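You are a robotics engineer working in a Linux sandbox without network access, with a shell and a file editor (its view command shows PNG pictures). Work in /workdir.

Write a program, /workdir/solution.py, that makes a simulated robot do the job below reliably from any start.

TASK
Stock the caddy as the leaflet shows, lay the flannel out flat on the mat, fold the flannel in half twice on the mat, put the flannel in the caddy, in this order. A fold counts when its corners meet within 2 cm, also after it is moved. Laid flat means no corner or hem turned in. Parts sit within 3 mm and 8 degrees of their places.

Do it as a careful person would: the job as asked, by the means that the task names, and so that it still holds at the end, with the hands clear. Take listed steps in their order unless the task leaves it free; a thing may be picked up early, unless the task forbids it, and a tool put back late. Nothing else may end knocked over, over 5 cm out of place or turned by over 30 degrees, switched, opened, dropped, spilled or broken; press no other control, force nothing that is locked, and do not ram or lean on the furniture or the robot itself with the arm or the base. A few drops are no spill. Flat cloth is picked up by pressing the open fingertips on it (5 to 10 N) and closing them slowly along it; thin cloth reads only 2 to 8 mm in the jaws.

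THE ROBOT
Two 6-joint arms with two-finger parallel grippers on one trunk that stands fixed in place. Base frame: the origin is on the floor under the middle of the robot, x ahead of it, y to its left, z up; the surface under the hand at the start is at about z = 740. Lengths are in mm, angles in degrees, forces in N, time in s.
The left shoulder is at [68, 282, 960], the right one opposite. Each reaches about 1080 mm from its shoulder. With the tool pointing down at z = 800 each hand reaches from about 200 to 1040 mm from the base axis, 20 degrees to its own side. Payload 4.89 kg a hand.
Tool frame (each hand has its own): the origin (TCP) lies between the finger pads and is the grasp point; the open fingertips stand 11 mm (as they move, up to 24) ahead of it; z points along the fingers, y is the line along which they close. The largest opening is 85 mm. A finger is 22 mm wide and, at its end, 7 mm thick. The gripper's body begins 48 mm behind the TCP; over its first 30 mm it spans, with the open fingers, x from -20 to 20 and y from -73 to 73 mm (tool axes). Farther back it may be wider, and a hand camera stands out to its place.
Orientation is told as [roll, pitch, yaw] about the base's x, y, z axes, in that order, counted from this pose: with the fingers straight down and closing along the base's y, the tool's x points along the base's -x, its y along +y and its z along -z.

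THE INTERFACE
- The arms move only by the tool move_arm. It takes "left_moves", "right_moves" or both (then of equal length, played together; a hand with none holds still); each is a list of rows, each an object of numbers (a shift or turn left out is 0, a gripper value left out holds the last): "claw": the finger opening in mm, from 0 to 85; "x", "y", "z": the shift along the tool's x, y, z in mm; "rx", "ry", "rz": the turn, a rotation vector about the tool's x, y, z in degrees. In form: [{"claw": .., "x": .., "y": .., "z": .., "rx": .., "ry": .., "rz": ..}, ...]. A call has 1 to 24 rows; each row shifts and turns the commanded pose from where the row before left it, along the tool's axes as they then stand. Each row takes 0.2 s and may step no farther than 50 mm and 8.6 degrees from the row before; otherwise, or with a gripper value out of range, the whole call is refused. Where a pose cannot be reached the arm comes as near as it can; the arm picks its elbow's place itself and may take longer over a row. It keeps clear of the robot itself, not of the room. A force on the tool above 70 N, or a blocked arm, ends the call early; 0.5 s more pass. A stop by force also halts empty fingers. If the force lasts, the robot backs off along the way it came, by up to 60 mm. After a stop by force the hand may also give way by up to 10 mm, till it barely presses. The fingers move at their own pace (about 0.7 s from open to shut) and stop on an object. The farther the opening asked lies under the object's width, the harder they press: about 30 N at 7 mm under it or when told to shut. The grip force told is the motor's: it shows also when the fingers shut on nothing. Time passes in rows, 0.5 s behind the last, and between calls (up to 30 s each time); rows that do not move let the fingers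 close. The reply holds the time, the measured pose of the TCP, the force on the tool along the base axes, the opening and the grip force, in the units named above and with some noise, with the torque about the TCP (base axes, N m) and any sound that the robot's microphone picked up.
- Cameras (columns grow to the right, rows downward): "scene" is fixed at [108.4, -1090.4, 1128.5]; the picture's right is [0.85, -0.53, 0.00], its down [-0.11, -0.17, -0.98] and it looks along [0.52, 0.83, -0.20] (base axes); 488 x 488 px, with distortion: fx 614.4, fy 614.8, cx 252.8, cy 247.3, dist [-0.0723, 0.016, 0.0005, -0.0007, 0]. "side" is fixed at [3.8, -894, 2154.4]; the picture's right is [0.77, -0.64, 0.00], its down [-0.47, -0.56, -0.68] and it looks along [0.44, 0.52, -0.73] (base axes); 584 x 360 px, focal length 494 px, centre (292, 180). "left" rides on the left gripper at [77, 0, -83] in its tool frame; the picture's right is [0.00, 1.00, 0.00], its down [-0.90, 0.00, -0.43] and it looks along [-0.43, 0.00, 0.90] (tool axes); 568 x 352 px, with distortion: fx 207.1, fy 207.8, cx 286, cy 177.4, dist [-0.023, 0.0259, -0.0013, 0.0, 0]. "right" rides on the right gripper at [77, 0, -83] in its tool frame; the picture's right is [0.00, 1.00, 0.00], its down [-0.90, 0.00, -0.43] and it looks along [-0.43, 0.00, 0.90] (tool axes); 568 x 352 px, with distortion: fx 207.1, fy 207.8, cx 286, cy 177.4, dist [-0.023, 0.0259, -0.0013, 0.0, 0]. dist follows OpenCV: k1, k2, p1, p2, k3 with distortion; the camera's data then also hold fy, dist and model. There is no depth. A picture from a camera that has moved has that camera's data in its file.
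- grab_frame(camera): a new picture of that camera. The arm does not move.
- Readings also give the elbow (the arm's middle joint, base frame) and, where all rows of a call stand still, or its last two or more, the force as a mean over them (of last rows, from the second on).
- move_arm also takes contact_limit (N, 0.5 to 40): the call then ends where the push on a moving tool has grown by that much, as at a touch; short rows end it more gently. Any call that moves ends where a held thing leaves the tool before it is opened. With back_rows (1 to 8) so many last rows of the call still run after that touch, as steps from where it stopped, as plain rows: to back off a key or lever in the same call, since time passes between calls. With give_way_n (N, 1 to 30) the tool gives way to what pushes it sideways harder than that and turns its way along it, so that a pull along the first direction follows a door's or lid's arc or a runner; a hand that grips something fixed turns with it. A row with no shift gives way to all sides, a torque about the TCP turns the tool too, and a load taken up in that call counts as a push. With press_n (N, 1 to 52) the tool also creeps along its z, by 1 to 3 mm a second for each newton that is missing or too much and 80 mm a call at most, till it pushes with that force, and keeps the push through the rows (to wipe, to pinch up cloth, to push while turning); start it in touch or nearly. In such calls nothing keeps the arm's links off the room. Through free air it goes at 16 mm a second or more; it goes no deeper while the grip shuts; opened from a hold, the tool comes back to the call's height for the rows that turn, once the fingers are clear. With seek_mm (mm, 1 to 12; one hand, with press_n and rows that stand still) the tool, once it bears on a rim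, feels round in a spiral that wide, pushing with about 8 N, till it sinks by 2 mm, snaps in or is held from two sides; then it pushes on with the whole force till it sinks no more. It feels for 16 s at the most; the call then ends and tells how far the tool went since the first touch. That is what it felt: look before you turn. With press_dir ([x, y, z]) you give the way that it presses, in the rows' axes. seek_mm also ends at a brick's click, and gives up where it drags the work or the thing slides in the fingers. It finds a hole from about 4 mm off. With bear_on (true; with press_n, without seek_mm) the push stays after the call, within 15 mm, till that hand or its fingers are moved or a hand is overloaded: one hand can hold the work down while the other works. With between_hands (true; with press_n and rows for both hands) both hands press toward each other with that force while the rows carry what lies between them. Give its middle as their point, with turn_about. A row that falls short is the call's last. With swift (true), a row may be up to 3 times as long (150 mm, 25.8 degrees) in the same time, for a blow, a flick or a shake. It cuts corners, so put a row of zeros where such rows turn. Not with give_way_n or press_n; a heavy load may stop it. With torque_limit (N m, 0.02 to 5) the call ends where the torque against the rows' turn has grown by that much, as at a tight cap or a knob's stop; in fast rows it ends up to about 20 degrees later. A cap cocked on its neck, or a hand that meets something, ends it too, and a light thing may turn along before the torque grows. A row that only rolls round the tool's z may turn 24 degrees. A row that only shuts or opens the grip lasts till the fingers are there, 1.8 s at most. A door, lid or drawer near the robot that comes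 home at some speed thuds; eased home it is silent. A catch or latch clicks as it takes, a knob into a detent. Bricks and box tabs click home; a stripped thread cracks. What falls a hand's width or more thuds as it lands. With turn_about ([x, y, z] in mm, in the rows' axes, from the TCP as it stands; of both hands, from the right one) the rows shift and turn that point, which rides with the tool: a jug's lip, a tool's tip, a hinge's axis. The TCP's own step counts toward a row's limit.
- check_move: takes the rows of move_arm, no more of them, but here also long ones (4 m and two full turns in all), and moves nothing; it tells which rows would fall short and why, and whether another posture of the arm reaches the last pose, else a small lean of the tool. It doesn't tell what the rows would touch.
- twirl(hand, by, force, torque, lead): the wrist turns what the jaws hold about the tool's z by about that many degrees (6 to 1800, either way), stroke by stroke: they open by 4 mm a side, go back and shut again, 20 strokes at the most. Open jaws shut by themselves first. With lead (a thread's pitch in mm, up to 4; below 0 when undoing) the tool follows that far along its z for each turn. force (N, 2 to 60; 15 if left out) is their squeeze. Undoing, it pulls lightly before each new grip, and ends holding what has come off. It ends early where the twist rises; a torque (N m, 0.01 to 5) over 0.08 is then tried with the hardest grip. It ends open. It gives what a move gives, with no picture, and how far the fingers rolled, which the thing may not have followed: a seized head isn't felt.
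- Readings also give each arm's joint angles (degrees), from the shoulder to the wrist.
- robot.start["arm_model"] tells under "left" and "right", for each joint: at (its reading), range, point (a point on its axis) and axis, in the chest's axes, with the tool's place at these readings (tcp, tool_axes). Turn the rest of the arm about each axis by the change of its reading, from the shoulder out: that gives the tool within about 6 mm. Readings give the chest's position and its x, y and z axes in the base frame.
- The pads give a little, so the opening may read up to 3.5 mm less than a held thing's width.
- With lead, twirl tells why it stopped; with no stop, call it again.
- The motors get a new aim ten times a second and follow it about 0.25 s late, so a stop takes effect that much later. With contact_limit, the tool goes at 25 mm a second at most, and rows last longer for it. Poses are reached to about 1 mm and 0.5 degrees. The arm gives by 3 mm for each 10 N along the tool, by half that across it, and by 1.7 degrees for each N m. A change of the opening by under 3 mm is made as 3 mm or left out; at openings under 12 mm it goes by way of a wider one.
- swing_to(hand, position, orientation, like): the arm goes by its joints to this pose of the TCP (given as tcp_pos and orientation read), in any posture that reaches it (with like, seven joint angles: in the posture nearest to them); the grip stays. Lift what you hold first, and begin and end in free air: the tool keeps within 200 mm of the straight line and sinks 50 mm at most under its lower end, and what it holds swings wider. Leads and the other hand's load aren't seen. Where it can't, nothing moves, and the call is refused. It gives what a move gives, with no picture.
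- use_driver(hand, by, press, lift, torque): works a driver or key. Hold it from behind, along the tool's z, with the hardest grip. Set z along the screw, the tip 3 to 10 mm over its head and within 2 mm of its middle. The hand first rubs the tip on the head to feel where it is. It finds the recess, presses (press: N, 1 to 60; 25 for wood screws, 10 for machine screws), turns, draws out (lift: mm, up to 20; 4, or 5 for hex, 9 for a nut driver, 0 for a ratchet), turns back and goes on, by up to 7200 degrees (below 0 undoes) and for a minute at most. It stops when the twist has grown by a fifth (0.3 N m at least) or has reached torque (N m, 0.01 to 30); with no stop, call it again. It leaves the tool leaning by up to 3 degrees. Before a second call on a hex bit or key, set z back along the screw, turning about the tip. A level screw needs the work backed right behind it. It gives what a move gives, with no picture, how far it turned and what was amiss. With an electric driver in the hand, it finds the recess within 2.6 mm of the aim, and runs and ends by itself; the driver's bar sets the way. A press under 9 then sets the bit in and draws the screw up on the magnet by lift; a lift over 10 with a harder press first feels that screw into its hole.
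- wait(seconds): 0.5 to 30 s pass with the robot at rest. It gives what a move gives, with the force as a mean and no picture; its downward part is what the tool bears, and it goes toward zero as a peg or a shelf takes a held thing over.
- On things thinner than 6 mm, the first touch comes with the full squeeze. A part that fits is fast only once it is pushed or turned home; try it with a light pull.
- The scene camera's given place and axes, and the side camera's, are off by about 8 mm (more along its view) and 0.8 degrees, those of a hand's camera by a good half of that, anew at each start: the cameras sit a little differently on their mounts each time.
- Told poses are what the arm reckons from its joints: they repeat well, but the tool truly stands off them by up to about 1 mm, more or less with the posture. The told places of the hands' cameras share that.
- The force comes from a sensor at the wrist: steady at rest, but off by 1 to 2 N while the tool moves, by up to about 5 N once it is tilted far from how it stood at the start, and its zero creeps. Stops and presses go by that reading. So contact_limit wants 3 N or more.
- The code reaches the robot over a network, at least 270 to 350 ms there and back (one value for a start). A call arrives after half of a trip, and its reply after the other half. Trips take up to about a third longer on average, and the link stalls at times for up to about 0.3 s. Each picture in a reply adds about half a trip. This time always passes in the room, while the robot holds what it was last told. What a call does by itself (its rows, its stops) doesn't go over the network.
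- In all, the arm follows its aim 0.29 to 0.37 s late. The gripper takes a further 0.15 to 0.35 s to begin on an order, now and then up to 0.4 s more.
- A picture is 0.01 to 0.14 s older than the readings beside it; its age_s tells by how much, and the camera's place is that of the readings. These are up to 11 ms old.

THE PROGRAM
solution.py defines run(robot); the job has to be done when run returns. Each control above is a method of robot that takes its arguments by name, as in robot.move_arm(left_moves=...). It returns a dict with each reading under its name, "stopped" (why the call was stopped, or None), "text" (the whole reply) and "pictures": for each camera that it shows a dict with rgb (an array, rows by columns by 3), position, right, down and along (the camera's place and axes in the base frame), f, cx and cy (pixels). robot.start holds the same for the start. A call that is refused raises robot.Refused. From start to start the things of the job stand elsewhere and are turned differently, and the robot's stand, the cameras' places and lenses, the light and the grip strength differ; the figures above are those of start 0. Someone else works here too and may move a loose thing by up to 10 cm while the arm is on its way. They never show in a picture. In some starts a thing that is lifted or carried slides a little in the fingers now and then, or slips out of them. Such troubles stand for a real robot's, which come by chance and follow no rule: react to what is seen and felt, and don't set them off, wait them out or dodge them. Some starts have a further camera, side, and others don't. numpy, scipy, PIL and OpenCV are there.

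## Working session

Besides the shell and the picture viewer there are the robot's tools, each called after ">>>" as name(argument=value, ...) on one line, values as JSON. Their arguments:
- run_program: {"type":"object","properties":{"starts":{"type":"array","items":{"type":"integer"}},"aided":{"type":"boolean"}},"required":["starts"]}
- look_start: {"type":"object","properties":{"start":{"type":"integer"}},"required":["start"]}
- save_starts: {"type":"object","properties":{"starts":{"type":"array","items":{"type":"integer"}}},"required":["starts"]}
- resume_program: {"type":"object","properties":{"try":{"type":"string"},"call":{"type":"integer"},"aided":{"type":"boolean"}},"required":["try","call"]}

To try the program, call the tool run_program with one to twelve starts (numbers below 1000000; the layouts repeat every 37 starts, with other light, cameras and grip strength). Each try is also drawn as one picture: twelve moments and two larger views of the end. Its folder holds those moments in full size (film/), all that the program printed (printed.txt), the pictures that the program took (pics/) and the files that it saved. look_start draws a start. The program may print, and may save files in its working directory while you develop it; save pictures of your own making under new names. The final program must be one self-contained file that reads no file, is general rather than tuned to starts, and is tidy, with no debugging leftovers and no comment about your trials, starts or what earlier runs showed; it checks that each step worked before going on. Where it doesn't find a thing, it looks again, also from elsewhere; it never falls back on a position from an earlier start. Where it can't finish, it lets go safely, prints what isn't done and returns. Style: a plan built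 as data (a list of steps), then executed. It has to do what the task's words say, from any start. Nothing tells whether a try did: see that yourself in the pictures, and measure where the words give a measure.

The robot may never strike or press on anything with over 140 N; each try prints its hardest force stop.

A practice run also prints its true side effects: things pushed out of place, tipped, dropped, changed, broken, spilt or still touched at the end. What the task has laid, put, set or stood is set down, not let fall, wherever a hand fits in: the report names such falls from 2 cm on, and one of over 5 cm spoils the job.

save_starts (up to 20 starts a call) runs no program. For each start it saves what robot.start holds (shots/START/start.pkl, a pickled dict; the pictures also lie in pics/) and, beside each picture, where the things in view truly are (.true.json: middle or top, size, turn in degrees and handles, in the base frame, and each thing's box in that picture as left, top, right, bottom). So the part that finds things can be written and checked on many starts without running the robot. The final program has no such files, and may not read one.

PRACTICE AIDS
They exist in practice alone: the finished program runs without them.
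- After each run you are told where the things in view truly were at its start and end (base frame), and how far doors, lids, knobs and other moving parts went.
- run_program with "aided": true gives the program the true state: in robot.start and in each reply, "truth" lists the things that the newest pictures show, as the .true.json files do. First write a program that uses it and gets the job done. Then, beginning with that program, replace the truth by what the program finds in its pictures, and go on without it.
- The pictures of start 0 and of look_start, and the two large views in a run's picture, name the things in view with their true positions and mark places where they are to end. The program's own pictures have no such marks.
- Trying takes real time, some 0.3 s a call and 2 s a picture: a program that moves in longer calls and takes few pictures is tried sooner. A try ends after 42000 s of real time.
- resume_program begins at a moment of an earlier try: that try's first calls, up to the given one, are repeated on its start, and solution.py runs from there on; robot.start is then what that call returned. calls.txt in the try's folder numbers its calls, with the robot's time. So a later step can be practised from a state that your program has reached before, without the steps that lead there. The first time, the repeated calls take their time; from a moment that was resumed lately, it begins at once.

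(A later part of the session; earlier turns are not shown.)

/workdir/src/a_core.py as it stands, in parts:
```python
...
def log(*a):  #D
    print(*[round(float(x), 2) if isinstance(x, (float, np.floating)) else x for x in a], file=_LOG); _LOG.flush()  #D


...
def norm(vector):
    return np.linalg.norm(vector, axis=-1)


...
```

>>> run_program(starts=[0,1,3,5,6,8,9,13,14,15,18,24], aided=true)

```text
start 0: the program ran to its end; ended at 514 s after 217 calls; force stops 0; side effects: none; picture: runs/056_start0/film.png
truly, at the start (base frame, mm): red compound stick middle [948.0, -148.0, 771.0], turned -65.0 degrees; green compound stick middle [664.0, -268.0, 771.0], turned -72.0 degrees; white compound stick middle [961.0, -320.0, 771.0], turned -30.0 degrees; felt drum middle [656.0, -342.0, 754.0], turned 177.0 degrees; felt drum middle [773.0, -389.0, 754.0], turned -153.0 degrees; polish pot middle [752.0, -249.0, 764.0], turned 49.0 degrees; flannel middle [728.0, 316.0, 763.0], its own corners [[791.0, 393.0, 751.0], [718.0, 330.0, 743.0], [642.0, 215.0, 743.0], [773.0, 291.0, 744.0]], 18% lying open; mat top [783.0, 305.0, 742.0], turned -90.0 degrees; caddy top [731.0, -40.0, 746.0], turned -90.0 degrees; polishing caddy middle [763.0, -40.0, 764.0], turned -90.0 degrees
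truly, at the end (base frame, mm): red compound stick middle [948.0, -148.0, 771.0], turned -65.0 degrees; green compound stick middle [664.0, -268.0, 771.0], turned -72.0 degrees; white compound stick middle [961.0, -320.0, 771.0], turned -30.0 degrees; felt drum middle [656.0, -342.0, 754.0], turned 177.0 degrees; felt drum middle [773.0, -389.0, 754.0], turned -153.0 degrees; polish pot middle [752.0, -249.0, 764.0], turned 49.0 degrees; flannel middle [777.0, 293.0, 747.0], its own corners [[829.0, 146.0, 752.0], [671.0, 128.0, 751.0], [639.0, 435.0, 743.0], [807.0, 446.0, 754.0]], 65% lying open; mat top [783.0, 305.0, 742.0], turned -90.0 degrees; caddy top [731.0, -40.0, 746.0], turned -90.0 degrees; polishing caddy middle [763.0, -40.0, 764.0], turned -90.0 degrees

start 1: the program ran to its end; ended at 384 s after 171 calls; force stops 0; side effects: pk flannel is still touched; picture: runs/056_start1/film.png
truly, at the start (base frame, mm): red compound stick middle [997.0, -211.0, 771.0], turned 40.0 degrees; green compound stick middle [843.0, -218.0, 771.0], turned 55.0 degrees; white compound stick middle [751.0, -326.0, 771.0], turned 105.0 degrees; felt drum middle [999.0, -302.0, 754.0], turned 20.0 degrees; felt drum middle [736.0, -191.0, 754.0], turned 3.0 degrees; polish pot middle [859.0, -400.0, 764.0], turned 156.0 degrees; flannel middle [847.0, 331.0, 765.0], its own corners [[851.0, 435.0, 763.0], [825.0, 343.0, 743.0], [818.0, 210.0, 743.0], [904.0, 341.0, 743.0]], 18% lying open; mat top [833.0, 305.0, 742.0], turned -90.0 degrees; caddy top [781.0, -40.0, 746.0], turned -90.0 degrees
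truly, at the end (base frame, mm): red compound stick middle [997.0, -211.0, 771.0], turned 40.0 degrees; green compound stick middle [843.0, -218.0, 771.0], turned 55.0 degrees; white compound stick middle [751.0, -326.0, 771.0], turned 105.0 degrees; felt drum middle [999.0, -302.0, 754.0], turned 20.0 degrees; felt drum middle [736.0, -191.0, 754.0], turned 3.0 degrees; polish pot middle [859.0, -400.0, 764.0], turned 156.0 degrees; flannel middle [764.0, 241.0, 744.0], its own corners [[919.0, 162.0, 748.0], [617.0, 179.0, 752.0], [609.0, 170.0, 741.0], [920.0, 164.0, 743.0]], 51% lying open; mat top [833.0, 305.0, 742.0], turned -90.0 degrees; caddy top [781.0, -40.0, 746.0], turned -90.0 degrees; polishing caddy middle [813.0, -40.0, 764.0], turned -90.0 degrees

start 3: the program ran to its end; ended at 566 s after 264 calls; force stops 0; side effects: none; picture: runs/056_start3/film.png
truly, at the start (base frame, mm): red compound stick middle [770.0, -435.0, 771.0], turned 160.0 degrees; green compound stick middle [851.0, -343.0, 771.0], turned 53.0 degrees; white compound stick middle [952.0, -244.0, 771.0], turned 60.0 degrees; felt drum middle [963.0, -360.0, 754.0], turned 2.0 degrees; felt drum middle [755.0, -335.0, 754.0], turned 123.0 degrees; polish pot middle [648.0, -392.0, 764.0], turned 54.0 degrees; flannel middle [764.0, 173.0, 764.0], its own corners [[806.0, 266.0, 753.0], [748.0, 191.0, 743.0], [727.0, 62.0, 743.0], [804.0, 160.0, 743.0]], 18% lying open; mat top [783.0, 205.0, 742.0], turned -90.0 degrees; caddy top [731.0, -140.0, 746.0], turned -90.0 degrees; polishing caddy middle [763.0, -140.0, 764.0], turned -90.0 degrees
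truly, at the end (base frame, mm): red compound stick middle [770.0, -435.0, 771.0], turned 160.0 degrees; green compound stick middle [851.0, -343.0, 771.0], turned 53.0 degrees; white compound stick middle [952.0, -244.0, 771.0], turned 60.0 degrees; felt drum middle [963.0, -360.0, 754.0], turned 2.0 degrees; felt drum middle [755.0, -335.0, 754.0], turned 123.0 degrees; polish pot middle [648.0, -392.0, 764.0], turned 54.0 degrees; flannel middle [731.0, -130.0, 759.0], its own corners [[810.0, -194.0, 747.0], [809.0, -184.0, 772.0], [811.0, -198.0, 769.0], [782.0, -179.0, 747.0]], 22% lying open; mat top [783.0, 205.0, 742.0], turned -90.0 degrees; caddy top [731.0, -140.0, 746.0], turned -90.0 degrees; polishing caddy middle [763.0, -140.0, 764.0], turned -90.0 degrees; caddy leaflet middle [1125.0, -123.0, 873.0], turned -83.0 degrees

start 5: the program ran to its end; ended at 632 s after 279 calls; force stops 0; side effects: none; picture: runs/056_start5/film.png
truly, at the start (base frame, mm): red compound stick middle [929.0, -338.0, 771.0], turned -156.0 degrees; green compound stick middle [868.0, -216.0, 771.0], turned -56.0 degrees; white compound stick middle [985.0, -230.0, 771.0], turned -13.0 degrees; felt drum middle [805.0, -299.0, 754.0], turned -82.0 degrees; felt drum middle [948.0, -98.0, 754.0], turned -110.0 degrees; polish pot middle [752.0, -233.0, 764.0], turned -27.0 degrees; flannel middle [751.0, 295.0, 764.0], its own corners [[819.0, 372.0, 752.0], [745.0, 318.0, 743.0], [708.0, 209.0, 743.0], [783.0, 252.0, 743.0]], 16% lying open; caddy top [731.0, -40.0, 746.0], turned -90.0 degrees; polishing caddy middle [763.0, -40.0, 764.0], turned -90.0 degrees
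truly, at the end (base frame, mm): red compound stick middle [929.0, -338.0, 771.0], turned -156.0 degrees; green compound stick middle [868.0, -216.0, 771.0], turned -56.0 degrees; white compound stick middle [985.0, -230.0, 771.0], turned -13.0 degrees; felt drum middle [805.0, -299.0, 754.0], turned -82.0 degrees; felt drum middle [948.0, -98.0, 754.0], turned -110.0 degrees; polish pot middle [752.0, -233.0, 764.0], turned -27.0 degrees; flannel middle [740.0, -59.0, 764.0], its own corners [[807.0, -111.0, 756.0], [819.0, -117.0, 774.0], [833.0, -102.0, 769.0], [821.0, -102.0, 758.0]], 17% lying open; mat top [783.0, 305.0, 742.0], turned -90.0 degrees; caddy top [731.0, -40.0, 746.0], turned -90.0 degrees; polishing caddy middle [763.0, -40.0, 764.0], turned -90.0 degrees; caddy leaflet middle [1135.0, -53.0, 873.0], turned -88.0 degrees

start 6: the program ran to its end; ended at 454 s after 203 calls; force stops 0; side effects: pk flannel is still touched; picture: runs/056_start6/film.png
truly, at the start (base frame, mm): red compound stick middle [867.0, -217.0, 771.0], turned -71.0 degrees; green compound stick middle [675.0, -168.0, 771.0], turned -54.0 degrees; white compound stick middle [928.0, -167.0, 771.0], turned 116.0 degrees; felt drum middle [931.0, -240.0, 754.0], turned 169.0 degrees; felt drum middle [990.0, -59.0, 754.0], turned 0.0 degrees; polish pot middle [747.0, -213.0, 764.0], turned 51.0 degrees; flannel middle [797.0, 307.0, 764.0], its own corners [[807.0, 415.0, 753.0], [780.0, 316.0, 743.0], [777.0, 184.0, 743.0], [844.0, 325.0, 744.0]], 18% lying open; mat top [783.0, 355.0, 742.0], turned -90.0 degrees; caddy top [731.0, 10.0, 746.0], turned -90.0 degrees
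truly, at the end (base frame, mm): red compound stick middle [867.0, -217.0, 771.0], turned -71.0 degrees; green compound stick middle [675.0, -168.0, 771.0], turned -54.0 degrees; white compound stick middle [928.0, -167.0, 771.0], turned 116.0 degrees; felt drum middle [931.0, -240.0, 754.0], turned 169.0 degrees; felt drum middle [990.0, -59.0, 754.0], turned 0.0 degrees; polish pot middle [747.0, -213.0, 764.0], turned 51.0 degrees; flannel middle [695.0, 251.0, 806.0], its own corners [[855.0, 210.0, 747.0], [547.0, 210.0, 726.0], [531.0, 237.0, 935.0], [846.0, 236.0, 946.0]], 29% lying open; mat top [783.0, 355.0, 742.0], turned -90.0 degrees; caddy top [731.0, 10.0, 746.0], turned -90.0 degrees; polishing caddy middle [763.0, 10.0, 764.0], turned -90.0 degrees; caddy leaflet middle [1135.0, 40.0, 873.0], turned -93.0 degrees

start 8: the program ran to its end; ended at 535 s after 237 calls; force stops 0; side effects: none; picture: runs/056_start8/film.png
truly, at the start (base frame, mm): red compound stick middle [827.0, -92.0, 771.0], turned -80.0 degrees; green compound stick middle [737.0, -181.0, 771.0], turned -111.0 degrees; white compound stick middle [885.0, -123.0, 771.0], turned 94.0 degrees; felt drum middle [794.0, -160.0, 754.0], turned 139.0 degrees; felt drum middle [881.0, -254.0, 754.0], turned 50.0 degrees; polish pot middle [786.0, -233.0, 764.0], turned -90.0 degrees; flannel middle [879.0, 391.0, 764.0], its own corners [[884.0, 495.0, 754.0], [864.0, 398.0, 743.0], [881.0, 261.0, 743.0], [936.0, 411.0, 743.0]], 18% lying open; mat top [833.0, 405.0, 742.0], turned -90.0 degrees; caddy top [781.0, 60.0, 746.0], turned -90.0 degrees; polishing caddy middle [813.0, 60.0, 764.0], turned -90.0 degrees
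truly, at the end (base frame, mm): red compound stick middle [827.0, -92.0, 771.0], turned -80.0 degrees; green compound stick middle [737.0, -181.0, 771.0], turned -111.0 degrees; white compound stick middle [885.0, -123.0, 771.0], turned 94.0 degrees; felt drum middle [794.0, -160.0, 754.0], turned 139.0 degrees; felt drum middle [881.0, -254.0, 754.0], turned 50.0 degrees; polish pot middle [786.0, -233.0, 764.0], turned -90.0 degrees; flannel middle [780.0, 59.0, 758.0], its own corners [[850.0, -7.0, 789.0], [837.0, 0.0, 755.0], [844.0, -12.0, 752.0], [852.0, -7.0, 782.0]], 21% lying open; mat top [833.0, 405.0, 742.0], turned -90.0 degrees; caddy top [781.0, 60.0, 746.0], turned -90.0 degrees; polishing caddy middle [813.0, 60.0, 764.0], turned -90.0 degrees; caddy leaflet middle [1186.0, 94.0, 873.0], turned -87.0 degrees

start 9: the program ran to its end; ended at 520 s after 235 calls; force stops 0; side effects: none; picture: runs/056_start9/film.png
truly, at the start (base frame, mm): red compound stick middle [921.0, -438.0, 771.0], turned -146.0 degrees; green compound stick middle [688.0, -306.0, 771.0], turned 128.0 degrees; white compound stick middle [955.0, -204.0, 771.0], turned 38.0 degrees; felt drum middle [917.0, -354.0, 754.0], turned 142.0 degrees; felt drum middle [679.0, -389.0, 754.0], turned 121.0 degrees; polish pot middle [836.0, -314.0, 764.0], turned 171.0 degrees; flannel middle [820.0, 276.0, 765.0], its own corners [[840.0, 364.0, 758.0], [801.0, 284.0, 743.0], [810.0, 167.0, 743.0], [872.0, 275.0, 750.0]], 16% lying open; mat top [783.0, 205.0, 742.0], turned -90.0 degrees; caddy top [731.0, -140.0, 746.0], turned -90.0 degrees
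truly, at the end (base frame, mm): red compound stick middle [921.0, -438.0, 771.0], turned -146.0 degrees; green compound stick middle [688.0, -306.0, 771.0], turned 128.0 degrees; white compound stick middle [955.0, -204.0, 771.0], turned 38.0 degrees; felt drum middle [917.0, -354.0, 754.0], turned 142.0 degrees; felt drum middle [679.0, -389.0, 754.0], turned 121.0 degrees; polish pot middle [836.0, -314.0, 764.0], turned 171.0 degrees; flannel middle [746.0, -145.0, 762.0], its own corners [[816.0, -220.0, 757.0], [805.0, -225.0, 770.0], [819.0, -220.0, 768.0], [813.0, -218.0, 762.0]], 20% lying open; mat top [783.0, 205.0, 742.0], turned -90.0 degrees; caddy top [731.0, -140.0, 746.0], turned -90.0 degrees; polishing caddy middle [763.0, -140.0, 764.0], turned -90.0 degrees; caddy leaflet middle [1103.0, -151.0, 873.0], turned -90.0 degrees

start 13: the program ran to its end; ended at 563 s after 246 calls; force stops 0; side effects: none; picture: runs/056_start13/film.png
truly, at the start (base frame, mm): red compound stick middle [728.0, -344.0, 771.0], turned 120.0 degrees; green compound stick middle [821.0, -240.0, 771.0], turned -169.0 degrees; white compound stick middle [813.0, -306.0, 771.0], turned -45.0 degrees; felt drum middle [750.0, -292.0, 754.0], turned -152.0 degrees; felt drum middle [724.0, -241.0, 754.0], turned 147.0 degrees; polish pot middle [895.0, -310.0, 764.0], turned 167.0 degrees; flannel middle [843.0, 294.0, 766.0], its own corners [[904.0, 370.0, 755.0], [834.0, 307.0, 743.0], [782.0, 199.0, 743.0], [887.0, 265.0, 743.0]], 17% lying open; mat top [833.0, 255.0, 742.0], turned -90.0 degrees; caddy top [781.0, -90.0, 746.0], turned -90.0 degrees; polishing caddy middle [813.0, -90.0, 764.0], turned -90.0 degrees
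truly, at the end (base frame, mm): red compound stick middle [728.0, -344.0, 771.0], turned 120.0 degrees; green compound stick middle [821.0, -240.0, 771.0], turned -169.0 degrees; white compound stick middle [813.0, -306.0, 771.0], turned -45.0 degrees; felt drum middle [750.0, -292.0, 754.0], turned -152.0 degrees; felt drum middle [724.0, -241.0, 754.0], turned 147.0 degrees; polish pot middle [895.0, -310.0, 764.0], turned 167.0 degrees; flannel middle [804.0, -107.0, 760.0], its own corners [[858.0, -186.0, 747.0], [855.0, -192.0, 772.0], [859.0, -198.0, 768.0], [855.0, -186.0, 757.0]], 19% lying open; mat top [833.0, 255.0, 742.0], turned -90.0 degrees; caddy top [781.0, -90.0, 746.0], turned -90.0 degrees; polishing caddy middle [813.0, -90.0, 764.0], turned -90.0 degrees; caddy leaflet middle [1151.0, -27.0, 873.0], turned -91.0 degrees

start 14: the program ran to its end; ended at 689 s after 295 calls; force stops 0; side effects: none; picture: runs/056_start14/film.png
truly, at the start (base frame, mm): red compound stick middle [765.0, -190.0, 771.0], turned 119.0 degrees; green compound stick middle [936.0, -215.0, 771.0], turned 173.0 degrees; white compound stick middle [850.0, -142.0, 771.0], turned -179.0 degrees; felt drum middle [709.0, -111.0, 754.0], turned -52.0 degrees; felt drum middle [964.0, 49.0, 754.0], turned -66.0 degrees; polish pot middle [636.0, -166.0, 764.0], turned -57.0 degrees; flannel middle [760.0, 459.0, 763.0], its own corners [[814.0, 535.0, 763.0], [750.0, 480.0, 743.0], [666.0, 360.0, 743.0], [806.0, 437.0, 743.0]], 19% lying open; mat top [783.0, 405.0, 742.0], turned -90.0 degrees; caddy top [731.0, 60.0, 746.0], turned -90.0 degrees; polishing caddy middle [763.0, 60.0, 764.0], turned -90.0 degrees
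truly, at the end (base frame, mm): red compound stick middle [765.0, -190.0, 771.0], turned 119.0 degrees; green compound stick middle [936.0, -215.0, 771.0], turned 173.0 degrees; white compound stick middle [850.0, -142.0, 771.0], turned -179.0 degrees; felt drum middle [709.0, -111.0, 754.0], turned -52.0 degrees; felt drum middle [964.0, 49.0, 754.0], turned -66.0 degrees; polish pot middle [636.0, -166.0, 764.0], turned -57.0 degrees; flannel middle [737.0, 54.0, 758.0], its own corners [[807.0, -17.0, 761.0], [806.0, -13.0, 791.0], [811.0, -18.0, 780.0], [802.0, -8.0, 771.0]], 21% lying open; mat top [783.0, 405.0, 742.0], turned -90.0 degrees; caddy top [731.0, 60.0, 746.0], turned -90.0 degrees; polishing caddy middle [763.0, 60.0, 764.0], turned -90.0 degrees; caddy leaflet middle [1124.0, 10.0, 873.0], turned -97.0 degrees

start 15: the program ran to its end; ended at 486 s after 211 calls; force stops 0; side effects: none; picture: runs/056_start15/film.png
truly, at the start (base frame, mm): red compound stick middle [814.0, -165.0, 771.0], turned 153.0 degrees; green compound stick middle [1021.0, -131.0, 771.0], turned -4.0 degrees; white compound stick middle [1009.0, -59.0, 771.0], turned 36.0 degrees; felt drum middle [827.0, -92.0, 754.0], turned -61.0 degrees; felt drum middle [858.0, -247.0, 754.0], turned 47.0 degrees; polish pot middle [734.0, -122.0, 764.0], turned 22.0 degrees; flannel middle [831.0, 416.0, 765.0], its own corners [[840.0, 521.0, 755.0], [807.0, 426.0, 743.0], [813.0, 313.0, 743.0], [891.0, 420.0, 746.0]], 17% lying open; mat top [833.0, 405.0, 742.0], turned -90.0 degrees; caddy top [781.0, 60.0, 746.0], turned -90.0 degrees; polishing caddy middle [813.0, 60.0, 764.0], turned -90.0 degrees
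truly, at the end (base frame, mm): red compound stick middle [814.0, -165.0, 771.0], turned 153.0 degrees; green compound stick middle [1021.0, -131.0, 771.0], turned -4.0 degrees; white compound stick middle [1009.0, -59.0, 771.0], turned 36.0 degrees; felt drum middle [827.0, -92.0, 754.0], turned -61.0 degrees; felt drum middle [858.0, -247.0, 754.0], turned 47.0 degrees; polish pot middle [734.0, -122.0, 764.0], turned 22.0 degrees; flannel middle [787.0, 58.0, 754.0], its own corners [[853.0, -15.0, 756.0], [859.0, -13.0, 747.0], [858.0, -9.0, 772.0], [865.0, -10.0, 763.0]], 25% lying open; mat top [833.0, 405.0, 742.0], turned -90.0 degrees; caddy top [781.0, 60.0, 746.0], turned -90.0 degrees; polishing caddy middle [813.0, 60.0, 764.0], turned -90.0 degrees; caddy leaflet middle [1170.0, 32.0, 873.0], turned -86.0 degrees

start 18: the program ran to its end; ended at 488 s after 199 calls; force stops 0; side effects: none; picture: runs/056_start18/film.png
truly, at the start (base frame, mm): red compound stick middle [763.0, -241.0, 771.0], turned -103.0 degrees; green compound stick middle [708.0, -303.0, 771.0], turned 13.0 degrees; white compound stick middle [628.0, -296.0, 771.0], turned -71.0 degrees; felt drum middle [993.0, -384.0, 754.0], turned 86.0 degrees; felt drum middle [848.0, -303.0, 754.0], turned -101.0 degrees; polish pot middle [972.0, -188.0, 764.0], turned 96.0 degrees; flannel middle [813.0, 308.0, 763.0], its own corners [[884.0, 381.0, 751.0], [803.0, 327.0, 743.0], [726.0, 231.0, 743.0], [853.0, 276.0, 743.0]], 18% lying open; mat top [783.0, 255.0, 742.0], turned -90.0 degrees; caddy top [731.0, -90.0, 746.0], turned -90.0 degrees; polishing caddy middle [763.0, -90.0, 764.0], turned -90.0 degrees
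truly, at the end (base frame, mm): red compound stick middle [763.0, -241.0, 771.0], turned -103.0 degrees; green compound stick middle [708.0, -303.0, 771.0], turned 13.0 degrees; white compound stick middle [628.0, -296.0, 771.0], turned -71.0 degrees; felt drum middle [993.0, -384.0, 754.0], turned 86.0 degrees; felt drum middle [848.0, -303.0, 754.0], turned -101.0 degrees; polish pot middle [972.0, -188.0, 764.0], turned 96.0 degrees; flannel middle [745.0, 250.0, 744.0], its own corners [[904.0, 94.0, 744.0], [611.0, 115.0, 754.0], [606.0, 395.0, 745.0], [896.0, 410.0, 750.0]], 95% lying open; mat top [783.0, 255.0, 742.0], turned -90.0 degrees; caddy top [731.0, -90.0, 746.0], turned -90.0 degrees; polishing caddy middle [763.0, -90.0, 764.0], turned -90.0 degrees

start 24: the program ran to its end; ended at 487 s after 200 calls; force stops 0; side effects: pk flannel is still touched; picture: runs/056_start24/film.png
truly, at the start (base frame, mm): red compound stick middle [857.0, -243.0, 771.0], turned 178.0 degrees; green compound stick middle [985.0, -216.0, 771.0], turned -163.0 degrees; white compound stick middle [995.0, -71.0, 771.0], turned 4.0 degrees; felt drum middle [766.0, -332.0, 754.0], turned -168.0 degrees; felt drum middle [796.0, -154.0, 754.0], turned -103.0 degrees; polish pot middle [683.0, -181.0, 764.0], turned 125.0 degrees; flannel middle [881.0, 305.0, 766.0], its own corners [[908.0, 401.0, 755.0], [866.0, 321.0, 743.0], [844.0, 182.0, 743.0], [934.0, 304.0, 743.0]], 18% lying open; mat top [833.0, 355.0, 742.0], turned -90.0 degrees; caddy top [781.0, 10.0, 746.0], turned -90.0 degrees; polishing caddy middle [813.0, 10.0, 764.0], turned -90.0 degrees
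truly, at the end (base frame, mm): red compound stick middle [857.0, -243.0, 771.0], turned 178.0 degrees; green compound stick middle [985.0, -216.0, 771.0], turned -163.0 degrees; white compound stick middle [995.0, -71.0, 771.0], turned 4.0 degrees; felt drum middle [766.0, -332.0, 754.0], turned -168.0 degrees; felt drum middle [796.0, -154.0, 754.0], turned -103.0 degrees; polish pot middle [683.0, -181.0, 764.0], turned 125.0 degrees; flannel middle [744.0, 259.0, 807.0], its own corners [[580.0, 236.0, 936.0], [896.0, 236.0, 943.0], [902.0, 207.0, 743.0], [594.0, 210.0, 729.0]], 34% lying open; mat top [833.0, 355.0, 742.0], turned -90.0 degrees; caddy top [781.0, 10.0, 746.0], turned -90.0 degrees; polishing caddy middle [813.0, 10.0, 764.0], turned -90.0 degrees; caddy leaflet middle [1137.0, 13.0, 873.0], turned -95.0 degrees
```

```bash
cd /workdir; cat > dev/lw2.py <<'E'
# stack trials: true corners at each picture in the stow
import sys,re,numpy as np
for run in sys.argv[1:]:
    L=open(f'/workdir/runs/{run}/log.txt').read().split('\n'); cal=[l for l in L if l.startswith('calibration')][-1]; mat=np.array(eval(cal[cal.index('['):]))[12:14]-[188,198]
    idx=[i for i,l in enumerate(L) if l.startswith('STEP put')]
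    if not idx: continue
    print('==',run); order=None; prev=None; tag=''
    for l in L[idx[0]:]:
        if l.startswith(('HOLDS','VAR','MISHAP','SHORT','LOST','STACK','BEHIND')): print('      ',l[:70])
        if 'stopped' in l: print('      ',l[:120])
        if l.startswith('   pic') and '[[' in l:
            c=np.array(eval(l[l.index('[['):l.index(']]')+2]),float)-[*mat,742]
            if order is None: order=np.argsort(c[:,2])
            c=c[order]
            if prev is not None and np.abs(c-prev).max()<2: continue
            prev=c; D=np.linalg.norm(c[:,None]-c,axis=-1).max(); m=np.median(c,0)
            print('p%-3s %-5s'%tuple(l.split()[1:3]),'at %4d,%4d,%3d '%tuple(m),' '.join('%3d,%3d,%3d|'%tuple(x) for x in c-m),'max %2d'%D)
        if l.startswith('MISHAP'): break
E
python dev/lw2.py 056_start{3,5,8,9,13,14,15}
```

```text
== 056_start3
p42  left  at  161,  50,  6    1,  1, -5|  -1, -1, -4|  -7, -3,  4|   1,  1,  6| max 13
       STACK (36.0, 82.0, 12.0) [165.2  42.8]
       HOLDS stack 5.2
p44  right at  157,  52, 19    2, -3,-18|   3,  0,-12|  -2,  0, 12| -11,  8, 18| max 40
p45  right at  136,  75,108    9,-13,-18|   7, -5, -7|  -7,  5,  9| -17, 14,  7| max 46
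       BEHIND 0.0
p46  left  at  158,  50, 20   -3,  2,-19|   2, -2, -8|   1, -2,  8|  -1,  4, 14| max 34
       STACK (30.0, 78.0, 0.0) [164.9  41.5]
          t 475.3 w 11 n 18  stopped in row 3 (left hand): the held thing left the tool; the commanded pose is now the measured
       HOLDS stack 5.2
p47  right at  156,  51, 31   -3,  4,-30|   2, -4,-11|   2, -4, 11|  -2,  5, 16| max 46
p48  right at  131,  74,118    2, -4,-34|   4, -3,-10|  -2,  3, 10|  -8, 13, 10| max 48
       BEHIND 0.0
p49  left  at  160,  52, 34  -17,  7,-33|   0, -4,-10|   4, -4, 10|   0,  4, 14| max 50
       STACK (12.0, 70.0, -15.0) [174.7  41.2]
       HOLDS stack 2.4
p50  right at  160,  56, 36  -16,  6,-35|   3, -4,-13|   4, -6, 13|  -3,  4, 17| max 54
p51  right at  132,  83,113    8,-24,-112|   1, -1,-13|  -1,  1, 13|  -9, 12, 14| max 133
       BEHIND 0.0
p52  left  at  171,  59, 29  -31,  1,-28|  -2, -2, -9|   4, -1,  9|   2,  5, 11| max 51
       STACK (36.0, 82.0, 12.0) [185.4  44.7]
          t 521.9 w 14 n 18  stopped in row 4 (left hand): the held thing left the tool; the commanded pose is now the measured
          t 526.0 w 23 n 14  stopped in row 4 (left hand): the held thing left the tool; the commanded pose is now the measured
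       HOLDS stack 2.8
p53  right at  163,  67, 33  -12,  9,-32|   4, -6,-16|   8,-14, 18|  -4,  6, 16| max 58
p54  right at  141,  86,107    5, -2,-31|   6, -6, -8|  -5,  2, 23| -12, 18,  8| max 55
       BEHIND 0.0
p55  scene at  111, 118,257    5, -3,-29|   6, -6, -8|  -5,  3, 24| -12, 18,  8| max 54
p56  right at  214,-196, 16  -27, 10,-11|   0, -5,-11|   1, -9, 11|   0,  5, 14| max 41
       MISHAP run:1971 < stow:1899 < check_tray:1909 < check_folds:1814
== 056_start5
p41  left  at  157,  52,  6    5,  2, -5|   0, -1, -5|  -7, -4,  5|   0,  1,  8| max 16
       STACK (30.0, 78.0, 0.0) [161.6  46.6]
       HOLDS stack 5.9
p43  right at  146,  59, 19   -2,  5,-18|   1, -1, -7|  -1,  1,  7|   4, -4,  7| max 28
p44  right at  126,  79,103    1,  0,-20|   1, -1, -6|  -6,  4,  6|  -1,  0,  9| max 29
       BEHIND 0.0
p45  left  at  148,  59, 23   -4,  6,-17|   4,  2, -3|  -4, -3,  3|   6, -2, 11| max 30
       STACK (28.0, 78.0, -15.0) [152.5  66.4]
       HOLDS stack 8.1
p46  right at  153,  67, 29   -5,  5,-17|   4,  1, -4|  -4, -3,  4|  10, -1,  6| max 28
p47  right at  133,  88,110   -4,  2,-18|   4,  0, -4|  -6, -3,  4|   8,  0,  8| max 29
       BEHIND 0.0
p48  left  at  154,  63, 32   -3,  7,-17|   3,  1, -3|  -6, -3,  3|   8, -1,  7| max 28
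       STACK (36.0, 82.0, 12.0) [174.4  50.7]
          t 571.0 w 41 n 18  stopped in row 10 (left hand): the held thing left the tool; the commanded pose is now the measure
       HOLDS stack 5.9
p49  right at  156,  67, 31   -6,  7,-16|   1,  1, -4|  -1, -1,  4|   4, -8, 12| max 33
p50  right at  130,  92,109    2,  0,-19|   4,  0, -3|  -3,  1,  3|  -2,  0, 15| max 34
       BEHIND 0.0
p51  left  at  171,  99, 14   -9,  3,-13|   4,  5, -6|  -4,-15,  6|  11, -3,  8| max 30
       STACK (30.0, 78.0, 0.0) [171.1  86.9]
       HOLDS stack 7.8
p52  right at  167,  90, 13   -6, -3, -6|  -1,  3, -3|   1, -6, 18|   9,  6,  3| max 26
p53  right at  143, 112,102   -2, -6, -6|   1,  1, -4|  -1, -1, 18|  10,  6,  4| max 25
       BEHIND 0.0
p54  scene at  113, 142,252   -2, -6, -6|   1,  0, -4|  -1,  0, 18|  10,  6,  4| max 25
p55  right at  225,-213, 21  -13, -4, -7|   1,  4, -5|  -1,-10, 10|  13,  4,  5| max 30
       MISHAP run:1971 < stow:1899 < check_tray:1909 < check_folds:1814
== 056_start8
p36  left  at  133,  49,  5    4,  4, -4|   1,  0, -2|  -1, -1,  2|  -2,  0,  4| max 11
       STACK (36.0, 82.0, 12.0) [135.5  46.4]
       HOLDS stack 5.5
p38  right at  127,  52, 23    3,  0, -9|   0, -3,-14|  -1,  0,  9|   0,  4, 13| max 29
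p39  right at  106,  75,108    7, -6,-16|   8, -6,-10|  -7,  6, 10|  -8, 12, 13| max 37
       BEHIND 0.0
p40  left  at  132,  52, 16   -1,  1,-15|  -5, -4,-12|   1, -1, 12|   3,  6, 17| max 33
       STACK (30.0, 78.0, 0.0) [138.8  52.4]
       HOLDS stack 6.4
p41  right at  135,  63, 25    0,  0,-10|   1, -2, -8|   0,  1,  8|   0,  0, 19| max 30
p42  right at  110,  87,108    2, -3, -9|   4, -5, -6|  -2,  3,  6|  -5,  5, 17| max 29
       BEHIND 0.0
p43  left  at  134,  56, 23    2, 18,-12|   0,  2,-10|  -1, -2, 10|   0, -2, 20| max 37
       STACK (28.0, 78.0, -15.0) [143.9  46.2]
          t 469.8 w 9 n 16  stopped in row 2 (left hand): the held thing left the tool; the commanded pose is now the measured 
       HOLDS stack 4.8
p44  right at  131,  62, 29   -8,  4,-17|  -1, -4,-19|   1,  4, 17|   3, -5, 21| max 41
p45  right at  112,  83,105   -5,  2,-18|   2, -6,-18|  -1,  7, 18|   1, -2, 23| max 41
       BEHIND 0.0
p46  left  at  127,  48, 25   -4, 17,-12|  -8, -1,-16|   4,  1, 12|   4, -3, 17| max 36
       STACK (36.0, 82.0, 12.0) [146.  36.]
          t 493.6 w 11 n 18  stopped in row 6 (left hand): the held thing left the tool; the commanded pose is now the measured
       HOLDS stack 3.2
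p47  right at  129,  55, 31  -10, 10,-15|  -2,  1,-23|   3, -1, 15|   2, -9, 20| max 44
p48  right at  102,  82,104    1,  0,-16|  10,-10,-16|  -1,  5, 16|  -5,  0, 23| max 43
       BEHIND 0.0
p49  scene at   74, 114,255    0,  0,-17|  10,-10,-16|   0,  5, 16|  -6,  0, 22| max 43
p50  right at  202,-213, 26  -10,  7,-13|  -3, -5,-16|   5,  0, 13|   3,  0, 20| max 37
       MISHAP run:1971 < stow:1899 < check_tray:1909 < check_folds:1814
== 056_start9
p39  left  at  159,  45,  7    3,  0, -2|  -1,  0, -1|  -9, -6,  1|   1,  0,  1| max 15
       STACK (30.0, 78.0, 0.0) [165.9  36.7]
       HOLDS stack 4.8
p41  right at  155,  47, 19    0, -3,-12|   0,  1, -4| -12, 10, 19|   1, -1,  4| max 35
p42  right at  134,  70,103    3, -7, -9|   1,  0, -4| -18, 14, 10|  -1,  0,  4| max 36
       BEHIND 0.0
p43  left  at  152,  43, 23    2,  0, -8|  -2,  0, -3| -14, -6, 11|   2,  0,  3| max 27
       STACK (28.0, 78.0, -15.0) [153.2  37. ]
          t 484.2 w 17 n 16  stopped in row 2 (left hand): the held thing left the tool; the commanded pose is now the measured
       HOLDS stack 6.8
p44  right at  147,  43, 25    2, -3,-12|  -2, -2, -4|  -5,  2, 11|   5,  3,  4| max 24
p45  right at  129,  64,105    2, -5,-11|  -2, -3, -4|  -6,  3, 10|   4,  3,  4| max 24
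       BEHIND 0.0
p46  scene at   99,  94,255    2, -4,-11|  -2, -2, -4|  -6,  2, 10|   4,  3,  4| max 23
p47  right at  218,-227, 23    1,  0, -8|  -1,  2, -3|  -9, -5,  5|   4,  0,  3| max 17
       MISHAP run:1971 < stow:1899 < check_tray:1909 < check_folds:1814
== 056_start13
p41  left  at  162,  51,  5    2,  2, -4|  -2,  0, -3|  -5,  0,  3|   3, -1,  3| max 11
       STACK (28.0, 78.0, -15.0) [167.6  48.5]
       HOLDS stack 6.9
p43  right at  156,  62, 15    2,  2,-14|  -2, -2, -8|  -2,  2,  9|   4, -3,  8| max 23
p44  right at  137,  80, 93    4,  1,-14|  -2, -3, -8|  -4,  3,  8|   2, -1,  9| max 24
       BEHIND 0.0
p45  left  at  157,  59,  7    2,  1, -6|  -2, -1, -3|  -4,  3,  8|   3, -5,  3| max 16
       STACK (36.0, 82.0, 12.0) [158.5  58.1]
       HOLDS stack 8.5
p46  right at  155,  58, 13    0,  4,-12|   0,  4, -3|   0, -4,  7|   4, -8,  3| max 21
p47  right at  136,  77,110    0, -2,-15|   0,  2, -7|  -5,  2,  7|   0, -3,  7| max 23
       BEHIND 0.0
p48  scene at  106, 107,260    0, -2,-15|   0,  2, -7|  -5,  2,  7|   0, -3,  7| max 23
p49  right at  212,-245, 20    1,  3,-15|  -1,  3, -5|  -1, -3,  9|   2, -9,  5| max 25
       MISHAP run:1971 < stow:1899 < check_tray:1909 < check_folds:1814
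== 056_start14
p48  left  at  162,  56,  4    0,  0, -3|  -1,  0,  0|   2, -4,  0|   0,  0,  9| max 13
       STACK (36.0, 82.0, 12.0) [168.3  50.5]
       HOLDS stack 6.3
p50  right at  161,  62, 16   -4, -3, -3|   1,  1, -1|   5,  0,  1|  -1,  0, 15| max 18
p51  right at  140,  84,105   -1, -5, -6|   1,  0, -2|   4,  0,  2|  -7,  6, 10| max 20
       BEHIND 0.0
p52  left  at  162,  55, 21   -4,  0,-13|   0,  9, -1|   2, -2,  1|   0,  0, 13| max 26
       STACK (30.0, 78.0, 0.0) [173.5  49.6]
       HOLDS stack 4.8
p53  right at  164,  62, 26   -3, -2, -9|  -5,  3, -5|   5, -3,  5|   3,  2, 15| max 25
p54  right at  140,  87,109    1, -5, -7|  -2,  1, -7|   4, -1,  7|  -1,  7, 15| max 25
       BEHIND 0.0
p55  scene at  110, 118,259    1, -4, -7|  -1,  1, -6|   4, -1,  6|  -1,  6, 14| max 24
p56  right at  210,-219, 33    0, -2,-14|  -4,  7, -4|   4, -3,  4|   0,  2, 15| max 30
       MISHAP run:1971 < stow:1899 < check_tray:1909 < check_folds:1814
== 056_start15
p37  left  at  136,  51,  3    3,  0, -2|  -5,  0,  0|  -3, -3,  0|  10,  4,  1| max 15
       STACK (30.0, 78.0, 0.0) [145.3  44.1]
       HOLDS stack 4.4
p39  right at  132,  57, 12   -1,  1,-11|  -2,  0,  1|   2, -3, 20|   1,  0, -1| max 31
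p40  right at  113,  79, 96    3, -2,-12|  -2,  0,  0|  -4,  3, 20|   2,  0,  0| max 33
       BEHIND 0.0
p41  scene at   84, 112,246    3, -2,-12|  -2,  0,  0|  -4,  3, 20|   2,  0,  0| max 33
p42  right at  213,-217, 17    0, -1,-12|  -5, -3, -3|   0,  2, 12|   6,  1,  3| max 25
       MISHAP run:1971 < stow:1899 < check_tray:1909 < check_folds:1814
```

```bash
cd /workdir; ls dev/f_fold_v*.txt; ls dev/sol_05*; grep -n "def stow" -B3 -A32 dev/sol_053.txt | cut -c1-190; grep -n "^LAY_\|^CREASE\|^DRAW\|^LIFT" dev/sol_053.txt
```

```text
dev/f_fold_v1.txt
dev/f_fold_v10.txt
dev/f_fold_v11.txt
dev/f_fold_v12.txt
dev/f_fold_v13.txt
dev/f_fold_v14.txt
dev/f_fold_v15.txt
dev/f_fold_v16.txt
dev/f_fold_v17.txt
dev/f_fold_v2.txt
dev/f_fold_v3.txt
dev/f_fold_v4.txt
dev/f_fold_v5.txt
dev/f_fold_v6old.txt
dev/f_fold_v7.txt
dev/f_fold_v8.txt
dev/f_fold_v9.txt
dev/sol_050.txt
dev/sol_052.txt
dev/sol_053.txt
dev/sol_055.txt
dev/sol_056.txt
1788-        self.rig.look("scene")  #D
1789-        self.carry(self.hem_path(place, DRAW_PACKET + DRAW_PACKET[-1:] * 5), step=15)
1790-
1791:    def stow(self):
1792-        """Take the folded flannel by its crease, draw it wholly on to the mat to settle it, and then into the caddy's tray."""
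1793-        start = self.take_by_faces(self.corners[[0, 3]], ((0.0, -90.0), (35.0, -90.0)), 4)[0]
1794-        rest, tray = np.array([98.0, 110.0, 0.0]), self.bench.in_caddy(TRAY_MIDDLE)
1795-        tray = at_height(carried(np.linalg.inv(self.mat), at_height(tray, MAT_TOP)), tray[2] - self.bench.mat[2])
1796-        self.carry(self.hem_path(start, ((40, 100, 40), (50, 170, 25))), step=25)
1797-        self.draw_in(rest)
1798-        for hand in HANDS: self.rig.look(hand)  #D
1799-        self.carry(self.hem_path(rest, ((25, 100, -5), (-25, 180, 10))), step=25)
1800-        self.draw_in(tray)
1801-        self.release_hem(tray, DRAW_PACKET[-1], 5, 4)
1802-        self.check_tray(tray)
1803-        self.iron("right", np.array([placed(corner, tray) for corner in self.corners]), 0, TRAY_FLOOR - MAT_TOP + 2 * LAYER)
1804-        self.check_tray(tray)
1805-
1806-    def check_tray(self, tray):
1807-        """Make sure that the flannel lies as a neat square within the walls of the tray."""
1808-        goals = {"left": PARKED["left"], "right": self.reaching("right", at_height(tray[:2] + (40, 0), 200), 0.0)}
1809-        self.go({hand: [at_least(self.rig.aim[hand], 880), goals[hand]] for hand in HANDS}, claw={"right": 85})
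1810-        log("STOWED")  #D
1811-        outline = outline_in(self.rig.look("right"), self.mat @ level_frame(tray, 10.0), (0, 0), 160, 1)
1812-        self.check_folds(outline, CLOTH / 2, CLOTH / 2)
1813-        if np.abs(outline).max() > 112:
1814-            raise Mishap
1815-
1816-
1817-# ---------------------------------------------------------------- the job
1818-
1819-ROUNDS = 4
1820-
1821-
1822-class Step(NamedTuple):
1823-    """What a step is for, the action that does and checks it, and the step to go back to if it goes wrong."""
1710:LAY_HALF = ((63, 318, 0),) * 4 + ((63, 297, 0), (42, 279, -3), (-33, 258, -10), (-141, 224, -22), (-191, 190, -30), (-198, 155, -30))
1711:DRAW_HALF = ((-135, 130, 30), (-165, 180, 20), (-191, 190, 10), (-198, 155, 10))
1712:DRAW_PACKET = ((-70, 55, -10), (-35, 32, -10), (56, 22, -8))
```

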